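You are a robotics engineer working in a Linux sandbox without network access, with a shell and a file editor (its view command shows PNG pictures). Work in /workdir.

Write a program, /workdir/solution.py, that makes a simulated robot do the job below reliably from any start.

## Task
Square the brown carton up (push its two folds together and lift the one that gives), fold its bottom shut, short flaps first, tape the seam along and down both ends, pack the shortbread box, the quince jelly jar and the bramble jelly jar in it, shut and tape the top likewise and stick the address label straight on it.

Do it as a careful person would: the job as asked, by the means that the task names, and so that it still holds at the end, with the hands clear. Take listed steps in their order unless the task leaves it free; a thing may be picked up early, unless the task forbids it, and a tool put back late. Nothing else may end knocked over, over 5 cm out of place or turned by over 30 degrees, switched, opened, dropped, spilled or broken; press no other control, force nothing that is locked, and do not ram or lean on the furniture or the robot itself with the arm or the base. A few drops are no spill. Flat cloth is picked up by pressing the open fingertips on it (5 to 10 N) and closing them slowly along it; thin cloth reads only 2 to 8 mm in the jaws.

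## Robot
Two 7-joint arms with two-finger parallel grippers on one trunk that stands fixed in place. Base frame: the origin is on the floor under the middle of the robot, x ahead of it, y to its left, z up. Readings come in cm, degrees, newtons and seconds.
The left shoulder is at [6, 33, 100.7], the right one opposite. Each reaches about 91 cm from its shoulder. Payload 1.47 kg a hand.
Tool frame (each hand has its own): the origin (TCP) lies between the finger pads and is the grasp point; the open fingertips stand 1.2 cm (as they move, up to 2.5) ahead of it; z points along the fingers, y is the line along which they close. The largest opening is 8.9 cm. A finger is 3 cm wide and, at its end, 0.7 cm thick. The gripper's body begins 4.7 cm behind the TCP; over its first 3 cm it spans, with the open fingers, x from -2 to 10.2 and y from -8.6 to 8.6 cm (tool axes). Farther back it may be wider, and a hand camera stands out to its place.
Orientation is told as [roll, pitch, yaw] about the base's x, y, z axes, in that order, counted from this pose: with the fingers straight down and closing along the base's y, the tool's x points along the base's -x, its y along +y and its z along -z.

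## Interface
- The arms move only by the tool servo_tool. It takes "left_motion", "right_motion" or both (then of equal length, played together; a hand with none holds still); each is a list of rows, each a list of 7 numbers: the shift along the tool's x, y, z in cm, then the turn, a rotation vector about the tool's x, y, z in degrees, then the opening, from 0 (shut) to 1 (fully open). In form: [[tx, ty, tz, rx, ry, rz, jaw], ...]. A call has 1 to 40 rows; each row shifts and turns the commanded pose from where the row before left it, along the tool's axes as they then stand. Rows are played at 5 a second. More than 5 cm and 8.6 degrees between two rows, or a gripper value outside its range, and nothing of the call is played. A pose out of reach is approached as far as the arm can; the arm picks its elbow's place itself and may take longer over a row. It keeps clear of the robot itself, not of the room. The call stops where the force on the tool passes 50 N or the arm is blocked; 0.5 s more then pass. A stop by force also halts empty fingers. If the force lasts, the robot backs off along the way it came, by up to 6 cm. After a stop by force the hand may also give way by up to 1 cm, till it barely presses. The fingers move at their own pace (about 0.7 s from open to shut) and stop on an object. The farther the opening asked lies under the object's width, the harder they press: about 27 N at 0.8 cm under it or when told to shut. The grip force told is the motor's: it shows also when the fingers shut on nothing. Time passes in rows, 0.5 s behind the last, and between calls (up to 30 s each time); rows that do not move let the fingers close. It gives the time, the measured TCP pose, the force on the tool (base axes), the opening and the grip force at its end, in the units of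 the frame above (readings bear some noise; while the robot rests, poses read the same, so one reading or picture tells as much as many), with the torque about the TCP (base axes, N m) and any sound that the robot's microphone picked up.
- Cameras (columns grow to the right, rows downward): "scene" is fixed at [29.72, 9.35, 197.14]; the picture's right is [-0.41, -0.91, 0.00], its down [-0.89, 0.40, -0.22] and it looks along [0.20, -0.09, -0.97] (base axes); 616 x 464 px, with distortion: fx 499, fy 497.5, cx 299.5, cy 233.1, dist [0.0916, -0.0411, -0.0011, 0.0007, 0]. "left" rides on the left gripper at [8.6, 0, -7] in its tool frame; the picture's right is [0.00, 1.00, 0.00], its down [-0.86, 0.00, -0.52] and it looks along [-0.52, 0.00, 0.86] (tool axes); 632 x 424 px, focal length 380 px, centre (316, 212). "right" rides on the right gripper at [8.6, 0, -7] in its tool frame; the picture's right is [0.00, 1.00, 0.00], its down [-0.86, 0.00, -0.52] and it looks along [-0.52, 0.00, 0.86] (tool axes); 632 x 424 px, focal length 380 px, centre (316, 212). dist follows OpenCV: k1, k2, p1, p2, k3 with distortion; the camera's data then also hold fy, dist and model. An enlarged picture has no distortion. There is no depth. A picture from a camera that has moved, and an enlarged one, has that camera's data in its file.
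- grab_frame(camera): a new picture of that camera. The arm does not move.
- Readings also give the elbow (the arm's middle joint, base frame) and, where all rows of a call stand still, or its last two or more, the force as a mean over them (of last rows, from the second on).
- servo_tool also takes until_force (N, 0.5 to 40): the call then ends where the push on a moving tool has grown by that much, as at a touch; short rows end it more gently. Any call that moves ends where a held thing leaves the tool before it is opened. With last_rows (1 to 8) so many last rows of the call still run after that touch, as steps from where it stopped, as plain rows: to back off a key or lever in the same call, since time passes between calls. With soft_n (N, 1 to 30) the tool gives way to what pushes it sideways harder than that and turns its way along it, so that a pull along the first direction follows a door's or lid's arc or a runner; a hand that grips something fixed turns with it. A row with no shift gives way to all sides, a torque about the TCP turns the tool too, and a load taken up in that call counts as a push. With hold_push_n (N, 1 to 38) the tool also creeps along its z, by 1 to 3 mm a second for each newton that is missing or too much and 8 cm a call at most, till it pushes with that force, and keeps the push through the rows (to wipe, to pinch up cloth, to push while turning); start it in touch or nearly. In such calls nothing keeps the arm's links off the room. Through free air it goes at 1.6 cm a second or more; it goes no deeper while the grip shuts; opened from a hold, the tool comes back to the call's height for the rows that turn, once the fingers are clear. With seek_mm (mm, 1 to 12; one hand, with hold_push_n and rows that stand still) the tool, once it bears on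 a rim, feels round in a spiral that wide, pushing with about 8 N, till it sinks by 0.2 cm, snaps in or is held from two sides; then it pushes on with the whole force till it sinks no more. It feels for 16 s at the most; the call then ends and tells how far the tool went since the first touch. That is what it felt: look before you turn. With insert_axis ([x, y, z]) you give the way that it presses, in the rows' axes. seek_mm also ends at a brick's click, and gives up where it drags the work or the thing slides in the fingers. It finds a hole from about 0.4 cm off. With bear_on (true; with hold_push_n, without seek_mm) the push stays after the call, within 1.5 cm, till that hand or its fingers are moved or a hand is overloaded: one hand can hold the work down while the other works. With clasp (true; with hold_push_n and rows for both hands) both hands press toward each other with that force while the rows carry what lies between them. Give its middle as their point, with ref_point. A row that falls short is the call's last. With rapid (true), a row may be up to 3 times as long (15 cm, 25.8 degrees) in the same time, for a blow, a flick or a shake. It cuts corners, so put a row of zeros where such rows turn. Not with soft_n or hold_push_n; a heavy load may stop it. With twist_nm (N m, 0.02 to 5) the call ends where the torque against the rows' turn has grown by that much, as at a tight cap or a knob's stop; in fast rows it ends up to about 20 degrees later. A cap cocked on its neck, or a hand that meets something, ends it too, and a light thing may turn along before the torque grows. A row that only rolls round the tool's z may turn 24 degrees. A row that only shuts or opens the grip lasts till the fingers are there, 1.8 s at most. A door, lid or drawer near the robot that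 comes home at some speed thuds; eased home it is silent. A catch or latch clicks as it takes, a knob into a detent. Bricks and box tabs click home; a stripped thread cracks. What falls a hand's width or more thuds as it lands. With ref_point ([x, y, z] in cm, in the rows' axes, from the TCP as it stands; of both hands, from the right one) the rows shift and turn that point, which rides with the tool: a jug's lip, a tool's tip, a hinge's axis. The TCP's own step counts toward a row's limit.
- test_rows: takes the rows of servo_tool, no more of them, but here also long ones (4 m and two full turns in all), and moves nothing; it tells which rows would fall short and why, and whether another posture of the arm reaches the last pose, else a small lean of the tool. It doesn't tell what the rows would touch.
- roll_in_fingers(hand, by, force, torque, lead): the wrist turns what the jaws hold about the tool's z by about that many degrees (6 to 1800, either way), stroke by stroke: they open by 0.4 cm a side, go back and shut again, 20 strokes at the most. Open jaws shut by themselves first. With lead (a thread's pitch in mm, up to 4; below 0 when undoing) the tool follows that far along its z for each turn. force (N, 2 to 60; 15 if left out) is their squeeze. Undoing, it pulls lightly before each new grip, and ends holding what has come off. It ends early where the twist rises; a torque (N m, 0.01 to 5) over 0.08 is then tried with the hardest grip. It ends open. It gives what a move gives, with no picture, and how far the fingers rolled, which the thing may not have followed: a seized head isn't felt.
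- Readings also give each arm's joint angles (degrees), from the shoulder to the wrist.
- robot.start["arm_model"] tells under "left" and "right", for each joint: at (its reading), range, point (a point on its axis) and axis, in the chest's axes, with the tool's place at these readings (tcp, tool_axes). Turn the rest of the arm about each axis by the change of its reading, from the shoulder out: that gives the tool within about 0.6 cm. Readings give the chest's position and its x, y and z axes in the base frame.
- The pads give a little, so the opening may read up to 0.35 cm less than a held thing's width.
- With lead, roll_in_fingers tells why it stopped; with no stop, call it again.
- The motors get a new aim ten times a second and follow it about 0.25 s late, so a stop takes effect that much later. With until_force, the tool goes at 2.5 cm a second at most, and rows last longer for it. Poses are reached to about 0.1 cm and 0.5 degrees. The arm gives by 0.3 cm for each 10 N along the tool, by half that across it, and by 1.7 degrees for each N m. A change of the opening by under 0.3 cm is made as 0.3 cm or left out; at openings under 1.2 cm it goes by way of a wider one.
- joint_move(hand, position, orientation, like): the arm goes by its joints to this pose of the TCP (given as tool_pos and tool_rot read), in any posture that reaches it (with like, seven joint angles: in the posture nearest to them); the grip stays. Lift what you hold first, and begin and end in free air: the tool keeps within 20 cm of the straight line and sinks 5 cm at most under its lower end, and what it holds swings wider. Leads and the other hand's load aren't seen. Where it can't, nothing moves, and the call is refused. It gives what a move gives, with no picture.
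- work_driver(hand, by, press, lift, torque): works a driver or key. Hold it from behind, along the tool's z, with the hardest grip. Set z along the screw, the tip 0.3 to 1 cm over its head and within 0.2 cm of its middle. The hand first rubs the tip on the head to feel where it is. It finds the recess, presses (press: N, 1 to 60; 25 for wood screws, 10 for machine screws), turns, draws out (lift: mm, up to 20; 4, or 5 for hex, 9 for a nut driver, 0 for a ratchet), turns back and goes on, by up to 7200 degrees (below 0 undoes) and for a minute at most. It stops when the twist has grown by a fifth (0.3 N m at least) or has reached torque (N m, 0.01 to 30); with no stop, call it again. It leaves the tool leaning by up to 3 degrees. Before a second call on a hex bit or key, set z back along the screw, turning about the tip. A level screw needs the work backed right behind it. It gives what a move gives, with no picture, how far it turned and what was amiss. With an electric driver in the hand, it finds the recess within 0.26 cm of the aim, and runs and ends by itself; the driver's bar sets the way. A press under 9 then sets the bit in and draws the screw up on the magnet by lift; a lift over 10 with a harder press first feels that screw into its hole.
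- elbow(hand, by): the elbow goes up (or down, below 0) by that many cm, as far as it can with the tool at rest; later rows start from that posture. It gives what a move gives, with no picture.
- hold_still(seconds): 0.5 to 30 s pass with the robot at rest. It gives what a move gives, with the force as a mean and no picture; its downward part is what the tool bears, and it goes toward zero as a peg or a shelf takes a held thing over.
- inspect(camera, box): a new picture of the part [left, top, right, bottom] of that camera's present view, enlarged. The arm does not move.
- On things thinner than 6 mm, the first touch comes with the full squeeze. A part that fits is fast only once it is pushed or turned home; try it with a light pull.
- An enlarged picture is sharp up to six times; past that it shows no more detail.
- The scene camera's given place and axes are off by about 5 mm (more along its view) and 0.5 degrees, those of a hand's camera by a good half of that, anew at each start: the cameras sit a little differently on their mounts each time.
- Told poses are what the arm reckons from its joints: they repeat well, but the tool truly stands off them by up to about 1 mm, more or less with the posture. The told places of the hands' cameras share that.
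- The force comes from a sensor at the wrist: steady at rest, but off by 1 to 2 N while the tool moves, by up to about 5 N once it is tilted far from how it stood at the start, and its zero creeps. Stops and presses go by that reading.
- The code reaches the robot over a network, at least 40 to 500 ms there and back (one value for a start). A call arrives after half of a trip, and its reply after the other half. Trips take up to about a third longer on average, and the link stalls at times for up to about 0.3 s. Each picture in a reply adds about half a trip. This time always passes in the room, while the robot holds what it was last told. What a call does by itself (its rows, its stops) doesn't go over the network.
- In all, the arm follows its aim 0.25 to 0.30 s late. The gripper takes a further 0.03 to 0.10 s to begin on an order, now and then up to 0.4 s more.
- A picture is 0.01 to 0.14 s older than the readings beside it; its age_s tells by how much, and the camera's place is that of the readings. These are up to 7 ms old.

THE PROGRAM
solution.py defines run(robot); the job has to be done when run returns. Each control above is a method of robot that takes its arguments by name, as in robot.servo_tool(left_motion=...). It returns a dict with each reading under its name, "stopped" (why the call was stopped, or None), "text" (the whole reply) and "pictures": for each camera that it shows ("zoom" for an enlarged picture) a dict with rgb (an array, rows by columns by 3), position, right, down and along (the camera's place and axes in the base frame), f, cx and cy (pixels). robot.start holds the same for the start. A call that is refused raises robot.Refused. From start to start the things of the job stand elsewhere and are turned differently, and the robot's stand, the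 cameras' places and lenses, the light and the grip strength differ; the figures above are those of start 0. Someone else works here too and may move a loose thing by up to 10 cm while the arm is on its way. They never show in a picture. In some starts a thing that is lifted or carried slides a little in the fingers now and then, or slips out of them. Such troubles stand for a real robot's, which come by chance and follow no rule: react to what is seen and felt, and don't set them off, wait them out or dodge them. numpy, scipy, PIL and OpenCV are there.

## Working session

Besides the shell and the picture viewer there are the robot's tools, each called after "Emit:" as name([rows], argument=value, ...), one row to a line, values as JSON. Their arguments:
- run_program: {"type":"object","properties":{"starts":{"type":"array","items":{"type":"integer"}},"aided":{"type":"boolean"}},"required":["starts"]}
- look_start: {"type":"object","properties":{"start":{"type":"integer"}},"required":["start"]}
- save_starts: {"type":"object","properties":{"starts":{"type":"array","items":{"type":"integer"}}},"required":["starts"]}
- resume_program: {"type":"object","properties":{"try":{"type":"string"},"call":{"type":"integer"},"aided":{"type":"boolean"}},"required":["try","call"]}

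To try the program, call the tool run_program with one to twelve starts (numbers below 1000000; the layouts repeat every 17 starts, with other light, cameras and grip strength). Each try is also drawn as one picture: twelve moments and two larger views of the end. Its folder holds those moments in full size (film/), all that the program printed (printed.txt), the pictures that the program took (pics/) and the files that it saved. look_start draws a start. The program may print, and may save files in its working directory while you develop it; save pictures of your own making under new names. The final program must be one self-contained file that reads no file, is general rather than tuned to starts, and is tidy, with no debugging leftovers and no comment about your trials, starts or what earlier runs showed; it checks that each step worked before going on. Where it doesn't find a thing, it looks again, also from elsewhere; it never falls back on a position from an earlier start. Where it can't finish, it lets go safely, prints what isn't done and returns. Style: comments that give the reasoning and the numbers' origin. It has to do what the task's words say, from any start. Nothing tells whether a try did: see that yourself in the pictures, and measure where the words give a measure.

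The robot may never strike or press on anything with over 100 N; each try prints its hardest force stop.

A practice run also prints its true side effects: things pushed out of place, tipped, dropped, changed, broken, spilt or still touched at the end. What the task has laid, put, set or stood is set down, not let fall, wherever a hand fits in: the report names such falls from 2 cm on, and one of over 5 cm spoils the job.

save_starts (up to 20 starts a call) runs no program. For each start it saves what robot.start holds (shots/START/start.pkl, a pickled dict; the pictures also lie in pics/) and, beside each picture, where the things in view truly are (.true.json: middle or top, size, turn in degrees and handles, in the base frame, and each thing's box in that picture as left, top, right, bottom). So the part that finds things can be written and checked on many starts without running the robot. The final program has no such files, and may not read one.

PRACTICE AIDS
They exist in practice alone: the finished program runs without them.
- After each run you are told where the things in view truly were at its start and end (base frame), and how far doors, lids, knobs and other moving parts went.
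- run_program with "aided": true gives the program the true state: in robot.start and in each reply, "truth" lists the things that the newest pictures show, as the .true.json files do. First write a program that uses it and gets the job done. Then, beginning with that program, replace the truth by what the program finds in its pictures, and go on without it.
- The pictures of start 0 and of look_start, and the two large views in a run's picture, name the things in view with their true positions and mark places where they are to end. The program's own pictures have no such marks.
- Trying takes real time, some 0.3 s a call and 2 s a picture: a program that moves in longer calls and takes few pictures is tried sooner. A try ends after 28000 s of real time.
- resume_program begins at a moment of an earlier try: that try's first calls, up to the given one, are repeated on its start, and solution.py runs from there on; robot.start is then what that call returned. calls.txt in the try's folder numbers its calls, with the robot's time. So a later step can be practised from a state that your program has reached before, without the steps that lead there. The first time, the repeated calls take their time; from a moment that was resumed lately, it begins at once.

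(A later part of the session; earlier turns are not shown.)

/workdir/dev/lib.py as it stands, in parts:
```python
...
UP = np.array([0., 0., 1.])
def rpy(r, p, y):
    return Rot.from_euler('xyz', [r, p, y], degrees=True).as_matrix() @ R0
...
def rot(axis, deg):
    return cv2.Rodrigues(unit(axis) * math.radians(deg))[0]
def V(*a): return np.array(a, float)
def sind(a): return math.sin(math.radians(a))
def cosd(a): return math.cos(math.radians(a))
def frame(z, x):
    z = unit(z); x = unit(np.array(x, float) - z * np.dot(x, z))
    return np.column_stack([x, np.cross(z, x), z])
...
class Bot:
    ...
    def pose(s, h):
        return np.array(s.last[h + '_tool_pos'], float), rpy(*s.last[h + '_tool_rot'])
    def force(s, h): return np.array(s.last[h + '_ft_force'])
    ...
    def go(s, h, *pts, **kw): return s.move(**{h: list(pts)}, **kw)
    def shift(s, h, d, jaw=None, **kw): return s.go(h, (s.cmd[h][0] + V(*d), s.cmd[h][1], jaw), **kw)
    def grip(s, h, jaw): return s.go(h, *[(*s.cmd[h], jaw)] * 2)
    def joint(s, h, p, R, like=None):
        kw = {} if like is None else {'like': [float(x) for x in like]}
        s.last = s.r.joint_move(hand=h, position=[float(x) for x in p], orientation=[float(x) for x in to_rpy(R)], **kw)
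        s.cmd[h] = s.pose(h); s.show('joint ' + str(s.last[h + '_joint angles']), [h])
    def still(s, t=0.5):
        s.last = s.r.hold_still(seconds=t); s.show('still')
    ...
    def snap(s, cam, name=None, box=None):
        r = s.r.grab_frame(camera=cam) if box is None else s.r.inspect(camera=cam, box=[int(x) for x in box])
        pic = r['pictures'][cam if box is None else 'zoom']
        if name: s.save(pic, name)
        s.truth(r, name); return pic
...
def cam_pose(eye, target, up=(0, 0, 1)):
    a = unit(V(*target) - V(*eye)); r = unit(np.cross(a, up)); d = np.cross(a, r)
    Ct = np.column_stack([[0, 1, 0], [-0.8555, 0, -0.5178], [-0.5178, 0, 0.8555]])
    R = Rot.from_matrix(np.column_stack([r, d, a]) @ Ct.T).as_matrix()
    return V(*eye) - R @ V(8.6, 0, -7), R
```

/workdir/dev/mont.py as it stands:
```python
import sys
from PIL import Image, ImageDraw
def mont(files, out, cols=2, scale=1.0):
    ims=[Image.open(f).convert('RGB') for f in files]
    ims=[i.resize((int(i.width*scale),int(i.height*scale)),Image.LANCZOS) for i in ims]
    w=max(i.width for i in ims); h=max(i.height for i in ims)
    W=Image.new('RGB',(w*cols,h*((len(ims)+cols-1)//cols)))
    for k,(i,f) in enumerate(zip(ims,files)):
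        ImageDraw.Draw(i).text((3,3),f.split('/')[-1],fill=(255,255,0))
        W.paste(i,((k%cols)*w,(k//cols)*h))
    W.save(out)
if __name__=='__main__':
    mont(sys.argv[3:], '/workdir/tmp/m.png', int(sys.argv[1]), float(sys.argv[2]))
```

View /workdir/tmp/m.png

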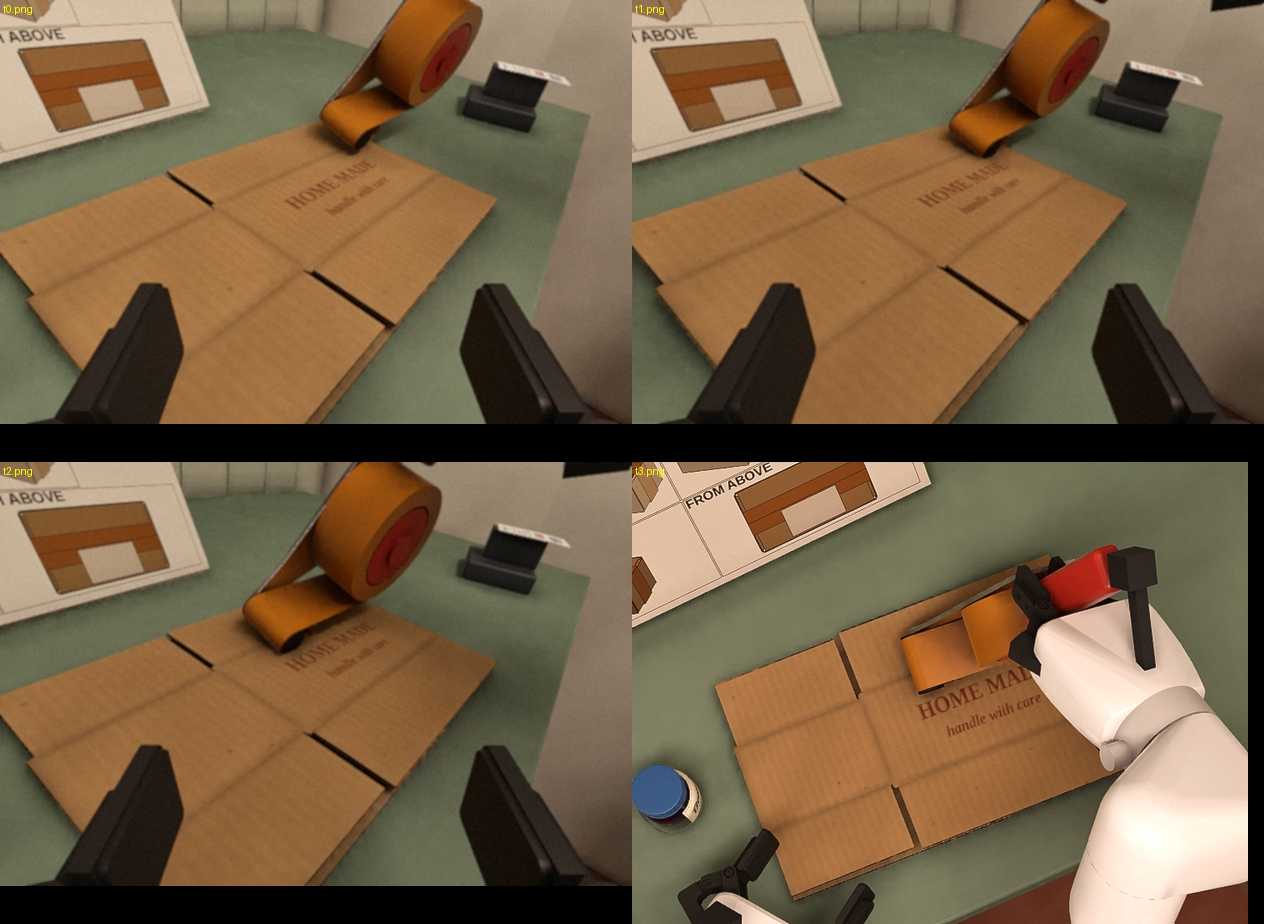

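```bash
cd /workdir; cat > dev/e11.py <<'EOF'
def gun(b):
    return [t for t in b.r.grab_frame(camera='scene')['truth'] if 'gun' in t['name']][0]
def run(robot):
    b = Bot(robot); b.verbose = False
    for gu, gw, beta in [(3, .2, 0), (2, .2, 0), (0, .2, 0), (3, .8, 0), (3, 1.4, 0), (2.5, .3, 25), (1, .3, 25)]:
        g = gun(b); u = V(cosd(g['yaw']), sind(g['yaw']), 0); h = V(*g['handles'][0])
        p = h + u * gu + UP * gw; R = frame(-UP * cosd(beta) + u * sind(beta), -u)
        b.go('right', (p + UP * 8, R, .6), (p, R, .6)); b.grip('right', 0); w = b.last['right_grip_width'], b.last['right_grasp_force']
        b.go('right', (p + UP * 4, R), step=1); g1 = gun(b); h1 = V(*g1['handles'][0]) - b.pose('right')[0]
        b.still(3); g2 = gun(b)
        print('GRIP', gu, gw, beta, w, 'tilt', g1['tilt'], g2['tilt'], 'handle', np.round(h1, 1), b.last['right_torque'])
        b.go('right', (p + UP * .2, R), step=1); b.grip('right', .6)
EOF
cd dev; cat lib.py e11.py > ../solution.py
```

```text
(no output)
```

Emit:
run_program(starts=[0], aided=true)

```text
start 0: the program ran to its end; ended at 85 s after 63 calls; force stops 0; side effects: none; picture: runs/016_start0/film.png
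truly, at the start (base frame, cm): brown carton middle [69.4, 10.8, 74.2], turned -93.0 degrees; shortbread box middle [64.6, 41.2, 76.2], turned -163.0 degrees; brown carton inside top [65.5, 11.0, 80.3], turned -93.0 degrees; quince jelly jar middle [55.6, 31.9, 77.0], turned -65.0 degrees; bramble jelly jar middle [71.6, 27.9, 77.0], turned -4.0 degrees; address label middle [62.9, -43.2, 81.5], turned -75.0 degrees; brown carton back bottom flap middle [61.3, -0.9, 75.0], turned to 0.0 degrees (shut 90.0, open 0.0); brown carton back wall middle [68.9, -1.2, 75.0], turned to 178.0 degrees (shut 90.0, open 0.0); brown carton front bottom flap middle [61.8, 11.1, 74.2], turned to 0.0 degrees (shut 90.0, open 0.0); brown carton left bottom flap middle [62.4, 15.6, 74.8], turned to 0.0 degrees (shut 90.0, open 0.0); red tape gun middle [71.9, -23.8, 76.9], turned 5.0 degrees; brown carton back top flap middle [76.5, -1.5, 75.0], turned to 0.0 degrees (shut 90.0, open 0.0)
truly, at the end (base frame, cm): brown carton middle [69.4, 10.8, 74.2], turned -93.0 degrees; shortbread box middle [64.6, 41.2, 76.2], turned -163.0 degrees; brown carton inside top [65.5, 11.0, 80.3], turned -93.0 degrees; quince jelly jar middle [55.6, 31.9, 77.0], turned -65.0 degrees; bramble jelly jar middle [71.6, 27.9, 77.0], turned -4.0 degrees; address label middle [62.9, -43.2, 81.5], turned -75.0 degrees; red tape gun middle [71.9, -24.1, 76.9], turned 4.0 degrees; label stand middle [65.5, -42.5, 77.7], turned -75.0 degrees; brown carton right wall middle [68.7, -5.7, 74.4], turned to 2.0 degrees (shut 90.0, open 0.0); brown carton right top flap middle [75.9, -6.0, 74.4], turned to -0.0 degrees (shut 90.0, open 0.0); brown carton back bottom flap middle [61.3, -0.9, 75.0], turned to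 0.0 degrees (shut 90.0, open 0.0); brown carton back wall middle [68.9, -1.2, 75.0], turned to 178.0 degrees (shut 90.0, open 0.0); brown carton back top flap middle [76.5, -1.5, 75.0], turned to 0.0 degrees (shut 90.0, open 0.0); brown carton front bottom flap middle [61.8, 11.1, 74.2], turned to 0.0 degrees (shut 90.0, open 0.0); brown carton front top flap middle [77.0, 10.4, 74.2], turned to 0.0 degrees (shut 90.0, open 0.0); brown carton left bottom flap middle [62.4, 15.6, 74.8], turned to 0.0 degrees (shut 90.0, open 0.0)
truly, parts that move: brown carton back bottom flap turns from 90 (shut) to 0 (open) degrees: 0 at the start, 0 to 0 on the way, 0 at the end; brown carton back wall turns from 90 (shut) to 0 (open) degrees: 178 at the start, 178 to 178 on the way, 178 at the end; brown carton front bottom flap turns from 90 (shut) to 0 (open) degrees: 0 at the start, 0 to 0 on the way, 0 at the end; brown carton left bottom flap turns from 90 (shut) to 0 (open) degrees: 0 at the start, 0 to 0 on the way, 0 at the end; brown carton back top flap turns from 90 (shut) to 0 (open) degrees: 0 at the start, 0 to 0 on the way, 0 at the end; brown carton front top flap turns from 90 (shut) to 0 (open) degrees: 0 at the start, 0 to 0 on the way, 0 at the end; brown carton left wall turns from 90 (shut) to 0 (open) degrees: 2 at the start, 2 to 2 on the way, 2 at the end; brown carton left top flap turns from 90 (shut) to 0 (open) degrees: 0 at the start, 0 to 0 on the way, 0 at the end
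[9.9] still L [29.59, 65.38, 103.31] [-0.1, 0.0, 0.0] F[0.2, 0.1, 0.1] T[-0.02, 0.04, -0.01] w8.88 R [65.65, -25.99, 81.04] [-0.2, 0.1, 5.0] F[0.2, -0.1, -4.3] T[-0.11, 0.38, 0.0] w2.2
GRIP 3 0.2 0 (2.2, 26.8) tilt 0 0 handle [-3.1 -0.3 -0.2] [-0.11, 0.38, 0.0]
[21.3] still L [29.59, 65.38, 103.31] [-0.1, 0.0, 0.0] F[-0.1, 0.2, -0.1] T[-0.03, -0.02, -0.01] w8.88 R [64.52, -26.16, 81.08] [0.2, 0.1, 5.1] F[0.1, 0.2, -4.2] T[-0.14, 0.41, 0.0] w2.2
GRIP 2 0.2 0 (2.2, 27.0) tilt 0 0 handle [-2.  -0.2 -0.2] [-0.14, 0.41, 0.0]
[33.5] still L [29.59, 65.38, 103.31] [-0.1, 0.0, 0.0] F[0.2, 0.2, 0.0] T[-0.04, 0.03, 0.01] w8.88 R [62.57, -26.32, 81.12] [0.0, 0.3, 5.1] F[0.2, 0.1, -4.2] T[-0.15, 0.49, 0.0] w2.2
GRIP 0 0.2 0 (2.2, 26.5) tilt 0 1 handle [-0.1  0.  -0.1] [-0.15, 0.49, 0.0]
[46.3] still L [29.59, 65.38, 103.31] [-0.1, 0.0, 0.0] F[0.6, 0.0, 0.0] T[-0.01, 0.09, 0.0] w8.88 R [65.58, -26.06, 81.78] [-0.2, -0.3, 5.2] F[-0.8, 0.3, -0.6] T[-0.19, -0.3, 0.0] w2.2
GRIP 3 0.8 0 (2.2, 26.8) tilt 10 10 handle [-2.8 -0.3 -0.8] [-0.19, -0.3, 0.0]
[58.8] still L [29.59, 65.38, 103.31] [-0.1, 0.0, 0.0] F[0.6, 0.1, 0.1] T[-0.02, 0.08, 0.0] w8.88 R [65.59, -26.19, 82.29] [-0.1, 0.3, 5.1] F[0.0, -0.1, -4.2] T[-0.12, 0.35, -0.01] w2.2
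GRIP 3 1.4 0 (2.2, 26.8) tilt 0 0 handle [-3.  -0.3 -1.3] [-0.12, 0.35, -0.01]
[70.7] still L [29.59, 65.38, 103.31] [-0.1, 0.0, 0.0] F[0.0, -0.3, -0.1] T[0.05, -0.01, 0.01] w8.88 R [65.13, -26.33, 81.18] [-0.1, -25.3, 5.2] F[0.1, 0.5, -2.4] T[-0.18, 0.01, -0.01] w2.2
GRIP 2.5 0.3 25 (2.2, 26.6) tilt 12 12 handle [-2.1 -0.2  0.5] [-0.18, 0.01, -0.01]
[82.3] still L [29.59, 65.38, 103.31] [-0.1, 0.0, 0.0] F[0.2, -0.2, -0.3] T[0.03, 0.04, 0.01] w8.88 R [63.57, -26.37, 81.23] [-0.1, -25.2, 4.1] F[0.1, -0.1, -2.5] T[-0.14, 0.09, -0.01] w2.2
GRIP 1 0.3 25 (2.2, 26.8) tilt 11 11 handle [-0.8 -0.1  0.2] [-0.14, 0.09, -0.01]
```

```bash
cd /workdir; cat > dev/e10.py <<'EOF'
ROLLER = V(23.3, -3.17, 0); GRIP = V(2.8, 0, 0.2); BETA = 0
def gun_hand(roller, u, w):
    G = np.column_stack([u, np.cross(w, u), w])
    return roller + G @ (GRIP - ROLLER), frame(-w * cosd(BETA) + u * sind(BETA), -u)
def work(roller, t, a):
    return gun_hand(roller, -UP * cosd(a) + t * sind(a), np.cross(UP, t))
def gun(b, r=None):
    r = b.r.grab_frame(camera='scene'); p, R = b.pose('right')
    print('   GUN', [(t['name'], t['tilt'], np.round(R.T @ (V(*t['handles'][0]) - p), 1)) if 'gun' in t['name'] else t for t in r['truth'] if 'gun' in t['name'] or 'tape' in t['name']])
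def run(robot):
    b = Bot(robot)
    b.joint('left', V(45, 30, 100), rpy(0, 0, 180), [0, 0, 0, 105, 0, 75, 0])
    u = V(cosd(5), sind(5), 0); v = np.cross(UP, u)
    ro = V(62.7, -26.3, 76.9) + u * ROLLER[0] + v * ROLLER[1]
    p, R = gun_hand(ro, u, UP)
    b.go('right', (p + UP * 12, R, .6), (p, R, .6))
    b.grip('right', 0)
    b.go('right', (p + UP * 25, R), step=2); gun(b)
    t = V(0, 1, 0)
    b.go('right', (p + UP * 30, R @ rot(UP, 90)), work(V(69, -8, 85), t, 20)); print(b.last['right_joint angles']); gun(b)
    b.go('left', cam_pose(V(48, 14, 88), V(69, 0, 77)))
    b.go('right', work(V(69, -6, 77.5), t, 20)); b.snap('left', 't0')
    b.go('right', work(V(69, -6, 74), t, 20), until_force=3, step=.4); b.snap('left', 't1'); gun(b)
    b.shift('right', (0, 0, -.4))
    for k in range(5):
        b.shift('right', (0, 2, 0), step=1)
    b.snap('left', 't2'); gun(b); b.snap('scene', 't3', (170, 110, 350, 270))
EOF
cd dev; cat lib.py e10.py > ../solution.py
```

```text
(no output)
```

Emit:
run_program(starts=[0], aided=true)

```text
start 0: the program ran to its end; ended at 28 s after 22 calls; force stops 0; side effects: none; picture: runs/017_start0/film.png
truly, at the start (base frame, cm): brown carton middle [69.4, 10.8, 74.2], turned -93.0 degrees; shortbread box middle [64.6, 41.2, 76.2], turned -163.0 degrees; brown carton inside top [65.5, 11.0, 80.3], turned -93.0 degrees; quince jelly jar middle [55.6, 31.9, 77.0], turned -65.0 degrees; bramble jelly jar middle [71.6, 27.9, 77.0], turned -4.0 degrees; address label middle [62.9, -43.2, 81.5], turned -75.0 degrees; brown carton back bottom flap middle [61.3, -0.9, 75.0], turned to 0.0 degrees (shut 90.0, open 0.0); brown carton back wall middle [68.9, -1.2, 75.0], turned to 178.0 degrees (shut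 90.0, open 0.0); brown carton front bottom flap middle [61.8, 11.1, 74.2], turned to 0.0 degrees (shut 90.0, open 0.0); brown carton left bottom flap middle [62.4, 15.6, 74.8], turned to 0.0 degrees (shut 90.0, open 0.0); red tape gun middle [71.9, -23.8, 76.9], turned 5.0 degrees; brown carton back top flap middle [76.5, -1.5, 75.0], turned to 0.0 degrees (shut 90.0, open 0.0)
truly, at the end (base frame, cm): brown carton middle [69.4, 10.8, 74.2], turned -93.0 degrees; shortbread box middle [64.6, 41.2, 76.2], turned -163.0 degrees; brown carton inside top [65.5, 11.0, 80.3], turned -93.0 degrees; quince jelly jar middle [55.6, 31.9, 77.0], turned -65.0 degrees; bramble jelly jar middle [71.6, 27.9, 77.0], turned -4.0 degrees; address label middle [62.9, -43.2, 81.5], turned -75.0 degrees; brown carton front bottom flap middle [61.8, 11.1, 74.2], turned to 0.0 degrees (shut 90.0, open 0.0); brown carton left bottom flap middle [62.4, 15.6, 74.8], turned to 0.0 degrees (shut 90.0, open 0.0); brown carton back bottom flap middle [61.3, -0.9, 75.0], turned to 0.0 degrees (shut 90.0, open 0.0); brown carton left wall middle [69.6, 15.3, 74.8], turned to 2.0 degrees (shut 90.0, open 0.0); brown carton right bottom flap middle [61.4, -5.4, 74.4], turned to -0.0 degrees (shut 90.0, open 0.0); brown carton back wall middle [68.9, -1.2, 75.0], turned to 178.0 degrees (shut 90.0, open 0.0); brown carton right wall middle [68.7, -5.7, 74.4], turned to 2.0 degrees (shut 90.0, open 0.0); brown carton front top flap middle [77.0, 10.4, 74.2], turned to 0.0 degrees (shut 90.0, open 0.0); brown carton left top flap middle [76.9, 15.0, 74.8], turned to 0.0 degrees (shut 90.0, open 0.0); brown carton back top flap middle [76.5, -1.5, 75.0], turned to 0.0 degrees (shut 90.0, open 0.0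)
truly, parts that move: brown carton back bottom flap turns from 90 (shut) to 0 (open) degrees: 0 at the start, 0 to 0 on the way, 0 at the end; brown carton back wall turns from 90 (shut) to 0 (open) degrees: 178 at the start, 178 to 178 on the way, 178 at the end; brown carton front bottom flap turns from 90 (shut) to 0 (open) degrees: 0 at the start, 0 to 0 on the way, 0 at the end; brown carton left bottom flap turns from 90 (shut) to 0 (open) degrees: 0 at the start, 0 to 0 on the way, 0 at the end; brown carton back top flap turns from 90 (shut) to 0 (open) degrees: 0 at the start, 0 to 0 on the way, 0 at the end; brown carton left wall turns from 90 (shut) to 0 (open) degrees: 2 at the start, 2 to 2 on the way, 2 at the end; brown carton left top flap turns from 90 (shut) to 0 (open) degrees: 0 at the start, 0 to 0 on the way, 0 at the end; brown carton front top flap turns from 90 (shut) to 0 (open) degrees: 0 at the start, 0 to 0 on the way, 0 at the end
5] [0.1, 0.1, 5.0] F[-1.2, -0.1, -0.1] T[0.01, -0.2, 0.04] w2.2
[11.1]  R [65.44, -26.1, 101.99] [-0.1, 0.8, 5.0] F[0.1, 0.1, -3.9] T[-0.13, 0.36, -0.01] w2.2
   GUN [('red tape gun', 1, array([ 2.8, -0.1,  0.1]))]
[13.1]  R [65.52, -26.22, 102.04] [-0.4, 0.0, 4.8] F[1.7, -1.5, -0.5] T[0.15, 0.24, 0.0] w0.0 heard: thud stopped in row 1 (right hand): the held thing left the tool; the commanded pose is now the measured one
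[-28.1, 34.2, 52.2, 73.6, -26.9, 84.5, -163.2]
   GUN [('red tape gun', 0, array([ 7. , -1.6, 25.2]))]
[16.9]  L [54.68, 9.56, 80.35] [179.5, 82.4, -34.2] F[-0.4, 0.5, -1.4] T[-0.11, -0.15, -0.04] w8.88
[19.6]  R [66.73, -21.73, 99.27] [-45.8, 12.3, 49.8] F[0.3, -0.1, -0.1] T[-0.01, 0.01, -0.02] w0.0 right hand out of reach, approached as far as the arm can: row 10 (row 10: joint 7 at its end (1 is at the shoulder); short by 0.6 cm and 7.0 degrees)
   TRUTH t0 ([69.4, 10.8, 74.2], -93.0, 0, [21.0, 9.1, 0.4]) {'bbf': 0.0, 'btf': 0.0, 'bw': 178.0, 'fbf': 0.0, 'ftf': 0.0, 'lbf': 0.0, 'ltf': 0.0, 'lw': 2.0, 'rbf': -0.0}
[20.7]  R [66.72, -21.72, 99.26] [-46.5, 12.7, 50.1] F[0.4, 0.3, 0.0] T[-0.03, 0.04, -0.05] w0.0 right hand out of reach, approached as far as the arm can: row 1 (row 1: joint 7 at its end (1 is at the shoulder); short by 0.4 cm and 4.0 degrees)
   TRUTH t1 ([69.4, 10.8, 74.2], -93.0, 0, [21.0, 9.1, 0.4]) {'bbf': 0.0, 'btf': 0.0, 'bw': 178.0, 'fbf': 0.0, 'ftf': 0.0, 'lbf': 0.0, 'ltf': 0.0, 'lw': 2.0, 'rbf': -0.0}
   GUN [('red tape gun', 0, array([ 5.3, 18.7, 15.3]))]
[22.1]  R [66.73, -21.74, 98.88] [-46.5, 12.7, 50.1] F[0.2, -0.1, 0.0] T[0.01, 0.01, -0.02] w0.0
[23.1]  R [66.74, -19.74, 98.89] [-46.5, 12.7, 50.1] F[0.4, -0.1, -0.1] T[0.0, 0.02, -0.04] w0.0
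[24.1]  R [66.73, -17.77, 98.88] [-46.5, 12.7, 50.0] F[0.0, -0.1, 0.1] T[0.02, 0.0, 0.01] w0.0
[25.2]  R [66.75, -15.74, 98.89] [-46.5, 12.7, 50.1] F[0.2, -0.4, 0.2] T[0.06, 0.02, 0.01] w0.0
[26.2]  R [66.77, -13.75, 98.87] [-46.4, 12.7, 50.1] F[0.3, -0.1, -0.2] T[-0.01, 0.0, -0.02] w0.0
[27.3]  R [66.79, -11.73, 98.89] [-46.4, 12.7, 50.0] F[0.3, -0.2, 0.1] T[0.01, 0.03, -0.02] w0.0
   TRUTH t2 ([69.4, 10.8, 74.2], -93.0, 0, [21.0, 9.1, 0.4]) {'bbf': 0.0, 'btf': 0.0, 'bw': 178.0, 'fbf': 0.0, 'ftf': 0.0, 'lbf': 0.0, 'ltf': 0.0, 'lw': 2.0, 'rbf': -0.0}
   GUN [('red tape gun', 0, array([12.8, 15.2, 20.9]))]
   TRUTH t3 ([69.4, 10.8, 74.2], -93.0, 0, [21.0, 9.1, 0.4]) {'bbf': 0.0, 'btf': 0.0, 'bw': 178.0, 'fbf': 0.0, 'ftf': 0.0, 'lbf': 0.0, 'ltf': 0.0, 'lw': 2.0, 'rbf': -0.0}
```

Emit:
run_program(starts=[17], aided=true)

```text
start 17: the program ran to its end; ended at 37 s after 22 calls; force stops 0; side effects: parcel gun is still touched; picture: runs/018_start17/film.png
truly, at the start (base frame, cm): brown carton middle [69.4, 10.8, 74.2], turned -93.0 degrees; shortbread box middle [64.6, 41.2, 76.2], turned -163.0 degrees; brown carton inside top [65.5, 11.0, 80.3], turned -93.0 degrees; quince jelly jar middle [55.6, 31.9, 77.0], turned -65.0 degrees; bramble jelly jar middle [71.6, 27.9, 77.0], turned -4.0 degrees; address label middle [62.9, -43.2, 81.5], turned -75.0 degrees; brown carton right bottom flap middle [61.4, -5.4, 74.4], turned to -0.0 degrees (shut 90.0, open 0.0); brown carton back bottom flap middle [61.3, -0.9, 75.0], turned to 0.0 degrees (shut 90.0, open 0.0); brown carton left bottom flap middle [62.4, 15.6, 74.8], turned to 0.0 degrees (shut 90.0, open 0.0); brown carton front bottom flap middle [61.8, 11.1, 74.2], turned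 to 0.0 degrees (shut 90.0, open 0.0); brown carton back wall middle [68.9, -1.2, 75.0], turned to 178.0 degrees (shut 90.0, open 0.0); brown carton left wall middle [69.6, 15.3, 74.8], turned to 2.0 degrees (shut 90.0, open 0.0); red tape gun middle [71.9, -23.8, 76.9], turned 5.0 degrees; brown carton back top flap middle [76.5, -1.5, 75.0], turned to 0.0 degrees (shut 90.0, open 0.0); brown carton left top flap middle [76.9, 15.0, 74.8], turned to 0.0 degrees (shut 90.0, open 0.0)
truly, at the end (base frame, cm): brown carton middle [69.4, 10.8, 74.2], turned -93.0 degrees; shortbread box middle [64.6, 41.2, 76.2], turned -163.0 degrees; brown carton inside top [65.5, 11.0, 80.3], turned -93.0 degrees; quince jelly jar middle [55.6, 31.9, 77.0], turned -65.0 degrees; bramble jelly jar middle [71.6, 27.9, 77.0], turned -4.0 degrees; address label middle [62.9, -43.2, 81.5], turned -75.0 degrees; red tape gun middle [69.3, -5.3, 87.7], turned 84.0 degrees; brown carton front bottom flap middle [61.8, 11.1, 74.2], turned to 0.0 degrees (shut 90.0, open 0.0); brown carton left bottom flap middle [62.4, 15.6, 74.8], turned to 0.0 degrees (shut 90.0, open 0.0); brown carton back bottom flap middle [61.3, -0.9, 75.0], turned to 0.0 degrees (shut 90.0, open 0.0); brown carton left wall middle [69.6, 15.3, 74.8], turned to 2.0 degrees (shut 90.0, open 0.0); brown carton right bottom flap middle [61.4, -5.4, 74.4], turned to 0.0 degrees (shut 90.0, open 0.0); brown carton back wall middle [68.9, -1.2, 75.0], turned to 178.0 degrees (shut 90.0, open 0.0); brown carton back top flap middle [76.5, -1.5, 75.0], turned to 0.0 degrees (shut 90.0, open 0.0); brown carton front top flap middle [77.0, 10.5, 74.2], turned to 0.0 degrees (shut 90.0, open 0.0); brown carton left top flap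 middle [76.9, 15.0, 74.8], turned to 0.0 degrees (shut 90.0, open 0.0)
truly, parts that move: brown carton right bottom flap turns from 90 (shut) to 0 (open) degrees: -0 at the start, -0 to -0 on the way, 0 at the end; brown carton back bottom flap turns from 90 (shut) to 0 (open) degrees: 0 at the start, 0 to 0 on the way, 0 at the end; brown carton left bottom flap turns from 90 (shut) to 0 (open) degrees: 0 at the start, 0 to 0 on the way, 0 at the end; brown carton front bottom flap turns from 90 (shut) to 0 (open) degrees: 0 at the start, 0 to 0 on the way, 0 at the end; brown carton back wall turns from 90 (shut) to 0 (open) degrees: 178 at the start, 178 to 178 on the way, 178 at the end; brown carton left wall turns from 90 (shut) to 0 (open) degrees: 2 at the start, 2 to 2 on the way, 2 at the end; brown carton back top flap turns from 90 (shut) to 0 (open) degrees: 0 at the start, 0 to 0 on the way, 0 at the end; brown carton left top flap turns from 90 (shut) to 0 (open) degrees: 0 at the start, 0 to 0 on the way, 0 at the end
1] joint [5.6, -16.1, -1.0, 128.0, -0.5, 68.2, 4.9] L [45.03, 29.99, 100.0] [-0.2, -0.1, -179.9] F[0.1, -0.2, 0.0] T[0.02, 0.01, 0.01] w8.89
[7.1]  R [65.45, -26.05, 76.99] [0.0, 0.0, 4.8] F[0.1, -0.2, 0.1] T[0.01, 0.0, 0.0] w5.26
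[8.6]  R [65.44, -26.05, 77.02] [0.0, -0.1, 4.8] F[1.2, 0.2, 0.0] T[0.05, 0.27, -0.03] w2.18
[12.3]  R [65.39, -25.99, 101.94] [-0.1, 0.7, 4.8] F[0.0, -0.2, -4.0] T[-0.1, 0.35, -0.01] w2.18
   GUN [('red tape gun', 1, array([ 2.7, -0.1,  0.1]))]
[20.6]  R [68.81, -18.04, 103.08] [-90.9, 70.2, 89.3] F[-0.2, 0.4, -4.2] T[-0.03, 0.01, -0.01] w2.18
[-10.2, 39.3, 41.3, 120.7, 22.2, -74.3, -13.3]
   GUN [('red tape gun', 92, array([2.8, 0.1, 0.1]))]
[25.3]  L [54.78, 9.47, 80.56] [-179.7, 82.2, -33.4] F[0.3, -1.2, -2.9] T[-0.37, -0.4, 0.1] w8.89
[26.4]  R [68.8, -16.03, 95.75] [-89.9, 70.0, 90.2] F[0.0, 0.1, -3.7] T[-0.03, 0.05, 0.02] w2.18
   TRUTH t0 ([69.4, 10.8, 74.2], -93.0, 0, [21.0, 9.1, 0.4]) {'bbf': 0.0, 'btf': 0.0, 'bw': 178.0, 'fbf': 0.0, 'ftf': 0.0, 'lbf': 0.0, 'ltf': 0.0, 'lw': 2.0, 'rbf': -0.0}
[28.6]  R [68.78, -15.93, 94.48] [-89.3, 69.6, 90.9] F[-0.1, 0.5, -3.3] T[0.06, 0.03, -0.03] w2.18 stopped in row 5 (right hand): the force on the tool changed by as much as was asked; the commanded pose now lies on the row's line, as far along as t
   TRUTH t1 ([69.4, 10.8, 74.5], -93.0, 2, [21.0, 9.1, 0.4]) {'bbf': 0.0, 'btf': 0.0, 'bw': 178.0, 'fbf': -0.0, 'ftf': -0.0, 'lbf': 0.0, 'ltf': 0.0, 'lw': 2.0, 'rbf': 0.0}
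   GUN [('red tape gun', 92, array([2.8, 0.1, 0.1]))]
[30.2]  R [68.81, -15.94, 94.37] [-90.3, 69.2, 90.0] F[-0.7, -0.6, 2.5] T[0.53, 0.15, 0.07] w2.18
[31.3]  R [68.88, -14.12, 94.39] [-90.7, 69.1, 89.3] F[0.0, -1.1, 2.9] T[0.51, 0.01, 0.02] w2.18
[32.5]  R [68.86, -12.0, 94.43] [-90.5, 68.9, 89.5] F[-0.4, -0.8, 4.0] T[0.6, 0.08, -0.01] w2.18
[33.6]  R [68.86, -10.01, 94.43] [-90.4, 68.7, 89.6] F[-0.6, -0.4, 4.0] T[0.68, 0.04, -0.02] w2.18
[34.7]  R [68.86, -7.99, 94.42] [-90.4, 68.7, 89.7] F[-0.5, -0.6, 4.0] T[0.67, 0.11, 0.03] w2.18
[35.8]  R [68.85, -5.99, 94.43] [-90.4, 68.8, 89.6] F[0.0, -0.2, 3.2] T[0.66, 0.03, -0.03] w2.18
   TRUTH t2 ([69.4, 10.8, 74.2], -93.0, 0, [21.0, 9.1, 0.4]) {'bbf': 0.0, 'btf': 0.0, 'bw': 178.0, 'fbf': 0.0, 'ftf': 0.0, 'lbf': 0.0, 'ltf': 0.0, 'lw': 2.0, 'rbf': 0.0}
   GUN [('red tape gun', 92, array([2.8, 0.1, 0.1]))]
   TRUTH t3 ([69.4, 10.8, 74.2], -93.0, 0, [21.0, 9.1, 0.4]) {'bbf': 0.0, 'btf': 0.0, 'bw': 178.0, 'fbf': 0.0, 'ftf': 0.0, 'lbf': 0.0, 'ltf': 0.0, 'lw': 2.0, 'rbf': 0.0}
```

```bash
cd /workdir; R=runs/018_start17; python3 dev/mont.py 2 1 $R/t0.png $R/t1.png $R/t2.png $R/t3.png
```

```text
(no output)
```

View /workdir/tmp/m.png

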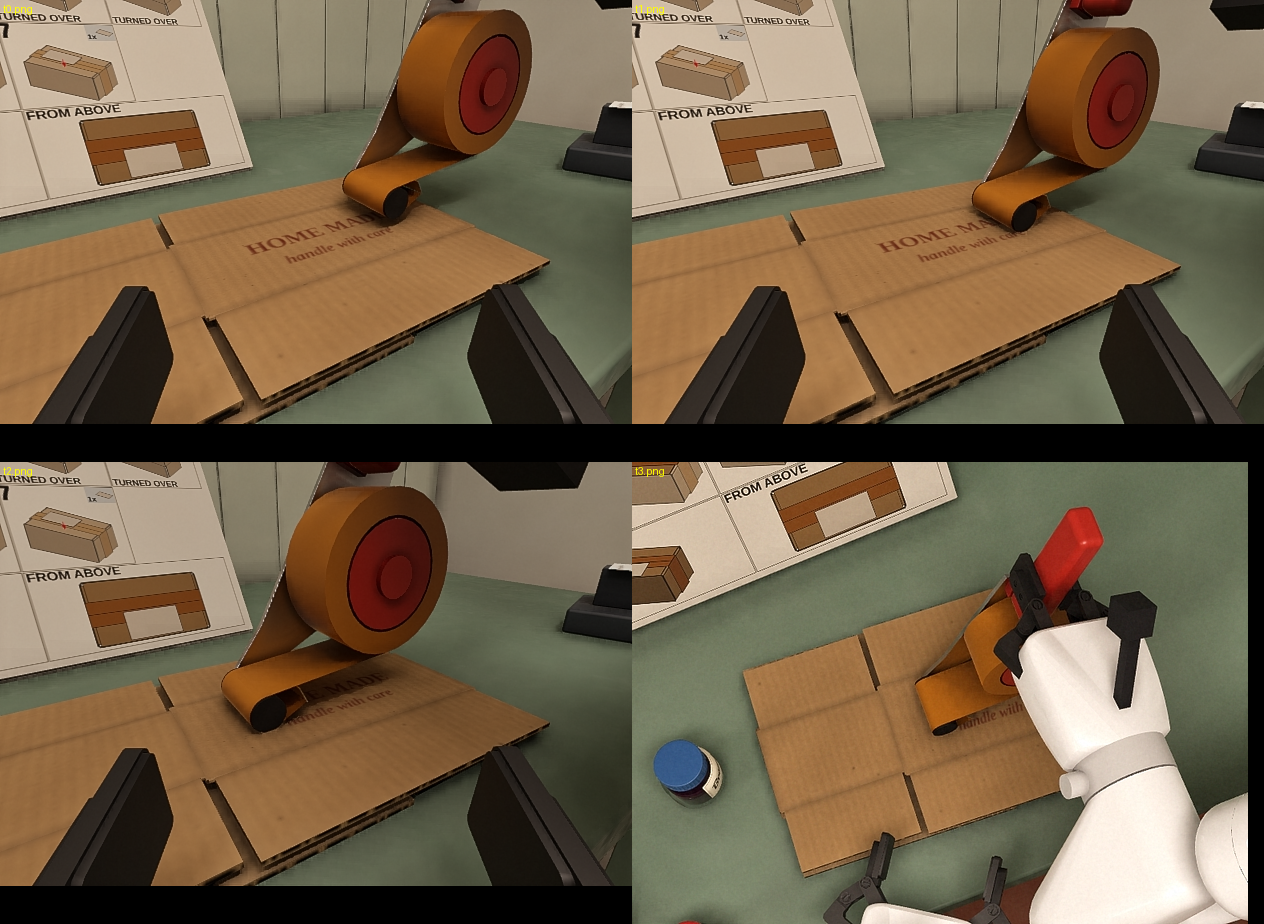

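```bash
cd /workdir; cat > dev/gunx.py <<'EOF'
ROLLER = V(23.3, -3.17, 0); GRIP = V(2.8, 0, 0.2); BETA = 0
def gun_hand(roller, u, w):
    G = np.column_stack([u, np.cross(w, u), w])
    return roller + G @ (GRIP - ROLLER), frame(-w * cosd(BETA) + u * sind(BETA), -u)
def work(roller, t, a):
    return gun_hand(roller, -UP * cosd(a) + t * sind(a), np.cross(UP, t))
def roller_of(p, R):
    return p + R @ V(GRIP[0] - ROLLER[0], ROLLER[1], GRIP[2])
def gun(b, r=None):
    r = b.r.grab_frame(camera='scene'); p, R = b.pose('right')
    print('   GUN', [(t['name'], t['tilt'], np.round(R.T @ (V(*t['handles'][0]) - p), 1)) if 'gun' in t['name'] else t for t in r['truth'] if 'gun' in t['name'] or 'tape' in t['name']])
EOF
cat > dev/e12.py <<'EOF'
def run(robot):
    b = Bot(robot); t = V(0, 1, 0); b.verbose = False
    def rep(tag): print(tag, np.round(roller_of(*b.pose('right')), 2), b.force('right'), b.last['right_torque'], b.last['right_grip_width'])
    rep('now')
    b.shift('right', (0, 0, 2))
    for a in (32, 40, 46, 52):
        b.go('right', work(V(69, -2, 77.5), t, a))
        b.go('right', work(V(69, -2, 75.5), t, a), step=.7); rep(f'a{a} pressed')
        b.still(1)
        for k in range(3):
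            b.shift('right', (0, 2, 0), step=1); rep('   on')
        b.snap('left', f'a{a}', (120, 90, 480, 330))
        b.shift('right', (0, 0, 2.5)); rep('   up')
    gun(b)
EOF
cd dev; cat lib.py gunx.py e12.py > ../solution.py
```

```text
(no output)
```

Emit:
resume_program(try="018_start17", call=19, aided=true)

```text
start 17: the program ran to its end; ended at 76 s after 34 calls; force stops 0; side effects: parcel gun is still touched; picture: runs/019_start17/film.png
truly, at the start (base frame, cm): brown carton middle [69.4, 10.8, 74.2], turned -93.0 degrees; shortbread box middle [64.6, 41.2, 76.2], turned -163.0 degrees; brown carton inside top [65.5, 11.0, 80.3], turned -93.0 degrees; quince jelly jar middle [55.6, 31.9, 77.0], turned -65.0 degrees; bramble jelly jar middle [71.6, 27.9, 77.0], turned -4.0 degrees; address label middle [62.9, -43.2, 81.5], turned -75.0 degrees; brown carton right bottom flap middle [61.4, -5.4, 74.4], turned to -0.0 degrees (shut 90.0, open 0.0); brown carton back bottom flap middle [61.3, -0.9, 75.0], turned to 0.0 degrees (shut 90.0, open 0.0); brown carton left bottom flap middle [62.4, 15.6, 74.8], turned to 0.0 degrees (shut 90.0, open 0.0); brown carton front bottom flap middle [61.8, 11.1, 74.2], turned to 0.0 degrees (shut 90.0, open 0.0); brown carton back wall middle [68.9, -1.2, 75.0], turned to 178.0 degrees (shut 90.0, open 0.0); brown carton left wall middle [69.6, 15.3, 74.8], turned to 2.0 degrees (shut 90.0, open 0.0); red tape gun middle [71.9, -23.8, 76.9], turned 5.0 degrees; brown carton back top flap middle [76.5, -1.5, 75.0], turned to 0.0 degrees (shut 90.0, open 0.0); brown carton left top flap middle [76.9, 15.0, 74.8], turned to 0.0 degrees (shut 90.0, open 0.0)
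truly, at the end (base frame, cm): brown carton middle [68.2, 17.2, 74.5], turned -89.0 degrees; shortbread box middle [64.6, 41.2, 76.2], turned -163.0 degrees; brown carton inside top [64.3, 16.9, 80.7], turned -89.0 degrees; quince jelly jar middle [55.6, 31.9, 77.0], turned -65.0 degrees; bramble jelly jar middle [71.5, 30.3, 77.0], turned -8.0 degrees; address label middle [62.9, -43.2, 81.5], turned -75.0 degrees; red tape gun middle [68.6, -10.5, 82.6], turned 94.0 degrees; brown carton back bottom flap middle [60.9, 5.0, 74.9], turned to 0.0 degrees (shut 90.0, open 0.0); brown carton front bottom flap middle [60.6, 17.0, 74.5], turned to 0.1 degrees (shut 90.0, open 0.0); brown carton right bottom flap middle [61.3, 0.5, 74.2], turned to 0.1 degrees (shut 90.0, open 0.0); brown carton left bottom flap middle [60.9, 21.5, 75.3], turned to 0.0 degrees (shut 90.0, open 0.0); brown carton back wall middle [68.5, 5.2, 74.9], turned to 178.0 degrees (shut 90.0, open 0.0); brown carton left wall middle [68.1, 21.7, 75.3], turned to 2.0 degrees (shut 90.0, open 0.0); brown carton back top flap middle [76.1, 5.4, 74.9], turned to 0.0 degrees (shut 90.0, open 0.0); brown carton front top flap middle [75.8, 17.4, 74.5], turned to 0.0 degrees (shut 90.0, open 0.0); brown carton left top flap middle [75.3, 21.8, 75.3], turned to 0.0 degrees (shut 90.0, open 0.0)
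truly, parts that move: brown carton right bottom flap turns from 90 (shut) to 0 (open) degrees: -0 at the start, -0 to 0.1 on the way, 0.1 at the end; brown carton back bottom flap turns from 90 (shut) to 0 (open) degrees: 0 at the start, 0 to 0 on the way, 0 at the end; brown carton left bottom flap turns from 90 (shut) to 0 (open) degrees: 0 at the start, 0 to 0 on the way, 0 at the end; brown carton front bottom flap turns from 90 (shut) to 0 (open) degrees: 0 at the start, 0 to 0.1 on the way, 0.1 at the end; brown carton back wall turns from 90 (shut) to 0 (open) degrees: 178 at the start, 178 to 178 on the way, 178 at the end; brown carton left wall turns from 90 (shut) to 0 (open) degrees: 2 at the start, 2 to 2 on the way, 2 at the end; brown carton back top flap turns from 90 (shut) to 0 (open) degrees: 0 at the start, 0 to 0 on the way, 0 at the end; brown carton left top flap turns from 90 (shut) to 0 (open) degrees: 0 at the start, 0 to 0 on the way, 0 at the end
.22
   on [69.15  4.27 76.15] [ 0.3 -0.8  5.6] [1.08, 0.04, -0.03] 2.22
   TRUTH a32 ([69.4, 10.8, 74.2], -93.0, 0, [21.0, 9.1, 0.4]) {'bbf': 0.0, 'btf': 0.0, 'bw': 178.0, 'fbf': 0.1, 'ftf': 0.0, 'lbf': 0.0, 'ltf': 0.0, 'lw': 2.0, 'rbf': 0.0}
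   up [68.75  3.62 77.27] [-0.6  0.5 -4.4] [-0.09, -0.01, -0.03] 2.18
a40 pressed [69.1  -1.74 76.18] [-0.2 -0.8  4.9] [1.1, 0.14, 0.03] 2.18
[51.7] still L [54.74, 9.47, 80.54] [-179.7, 82.2, -33.3] F[0.3, -1.5, -2.5] T[-0.35, -0.35, 0.13] w8.89 R [68.87, -17.61, 89.53] [-90.3, 48.9, 89.8] F[-0.2, -1.0, 5.0] T[1.09, 0.12, 0.02] w2.22
   on [69.05  0.24 76.23] [-0.1 -1.2  5.5] [1.06, 0.07, 0.0] 2.22
   on [69.12  2.23 76.27] [ 0.2 -1.2  6.5] [1.01, 0.09, -0.03] 2.22
   on [69.11  4.21 76.35] [ 0.  -1.5  8.3] [1.02, 0.15, 0.01] 2.22
   TRUTH a40 ([69.4, 10.8, 74.5], -93.0, 2, [21.0, 9.1, 0.4]) {'bbf': 0.0, 'btf': 0.0, 'bw': 178.0, 'fbf': 0.1, 'ftf': 0.0, 'lbf': 0.0, 'ltf': 0.0, 'lw': 2.0, 'rbf': 0.1}
   up [68.88  3.76 77.33] [-0.1  0.3 -4.3] [-0.16, -0.01, 0.0] 2.18
a46 pressed [69.4  -2.35 76.85] [-2.  -5.9 17. ] [0.51, 0.24, 0.08] 2.18
[60.9] still L [54.72, 9.48, 80.55] [-179.6, 82.1, -33.3] F[0.4, -1.3, -2.8] T[-0.38, -0.4, 0.1] w8.89 R [68.98, -19.35, 88.74] [-91.1, 43.9, 88.9] F[-1.5, -5.9, 16.9] T[0.5, 0.21, 0.06] w2.18
   on [69.56 -0.17 77.06] [-0.3 -3.6 18. ] [0.56, -0.08, 0.0] 2.18
   on [69.65  1.97 77.21] [-1.8 -3.  20.2] [0.67, -0.09, 0.05] 2.18
   on [69.79  3.86 77.25] [ 0.  -2.7 20.1] [0.57, -0.33, -0.1] 2.18
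   TRUTH a46 ([69.4, 10.9, 74.5], -92.0, 2, [21.0, 9.1, 0.4]) {'bbf': 0.0, 'btf': 0.0, 'bw': 178.0, 'fbf': 0.1, 'ftf': 0.0, 'lbf': 0.0, 'ltf': 0.0, 'lw': 2.0, 'rbf': 0.1}
   up [68.86  3.66 77.38] [ 0.   0.4 -4.2] [-0.19, -0.02, -0.04] 2.18
a52 pressed [69.76 -2.45 77.7 ] [-0.9 -7.  25.4] [0.75, -0.04, -0.03] 2.18
[70.5] still L [54.7, 9.44, 80.56] [-179.6, 82.1, -33.2] F[0.6, -1.4, -2.9] T[-0.38, -0.4, 0.1] w8.89 R [69.12, -20.69, 87.53] [-92.4, 37.1, 88.2] F[-0.7, -6.9, 25.3] T[0.77, -0.05, -0.02] w2.18
   on [69.87 -0.53 77.68] [-1.3 -8.7 25.4] [0.74, -0.11, -0.04] 2.18
   on [69.96  1.28 77.67] [-1.2 -9.5 25.8] [0.81, -0.13, 0.0] 2.18
   on [69.83  3.65 77.71] [-1.1 -6.5 24.4] [0.93, -0.25, -0.12] 2.22
   TRUTH a52 ([68.2, 17.2, 74.5], -89.0, 2, [21.0, 9.1, 0.4]) {'bbf': 0.0, 'btf': 0.0, 'bw': 178.0, 'fbf': 0.1, 'ftf': 0.0, 'lbf': 0.0, 'ltf': 0.0, 'lw': 2.0, 'rbf': 0.1}
   up [68.86  3.72 77.39] [-0.4  0.  -2.1] [-0.12, -0.01, -0.04] 2.18
   GUN [('red tape gun', 88, array([3.1, 0.1, 0.3]))]
```

```bash
cd /workdir; R=runs/019_start17; head -12 $R/printed.txt | cut -c1-200; python3 dev/mont.py 2 1 $R/a32.png $R/a40.png $R/a46.png $R/a52.png
```

```text
now [69.11  4.39 76.46] [ 0.  -0.2  3.2] [0.66, 0.03, -0.03] 2.18
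a32 pressed [69.09 -1.74 76.28] [-0.2 -1.5  5.9] [1.07, 0.09, 0.06] 2.18
[41.8] still L [54.74, 9.47, 80.54] [-179.7, 82.2, -33.3] F[0.3, -1.4, -2.6] T[-0.36, -0.36, 0.12] w8.89 R [68.83, -15.54, 91.75] [-90.6, 57.1, 89.5] F[0.1, -1.3, 6.0] T[1.05, 0.1, 0.01] w2.18
   on [69.07  0.31 76.17] [-0.2  0.   4.6] [1.08, 0.07, -0.01] 2.22
   on [69.11  2.24 76.17] [-0.3 -0.1  4.8] [1.08, 0.05, -0.04] 2.22
   on [69.15  4.27 76.15] [ 0.3 -0.8  5.6] [1.08, 0.04, -0.03] 2.22
   TRUTH a32 ([69.4, 10.8, 74.2], -93.0, 0, [21.0, 9.1, 0.4]) {'bbf': 0.0, 'btf': 0.0, 'bw': 178.0, 'fbf': 0.1, 'ftf': 0.0, 'lbf': 0.0, 'ltf': 0.0, 'lw': 2.0, 'rbf': 0.0}
   up [68.75  3.62 77.27] [-0.6  0.5 -4.4] [-0.09, -0.01, -0.03] 2.18
a40 pressed [69.1  -1.74 76.18] [-0.2 -0.8  4.9] [1.1, 0.14, 0.03] 2.18
[51.7] still L [54.74, 9.47, 80.54] [-179.7, 82.2, -33.3] F[0.3, -1.5, -2.5] T[-0.35, -0.35, 0.13] w8.89 R [68.87, -17.61, 89.53] [-90.3, 48.9, 89.8] F[-0.2, -1.0, 5.0] T[1.09, 0.12, 0.02] w2.22
   on [69.05  0.24 76.23] [-0.1 -1.2  5.5] [1.06, 0.07, 0.0] 2.22
   on [69.12  2.23 76.27] [ 0.2 -1.2  6.5] [1.01, 0.09, -0.03] 2.22
```

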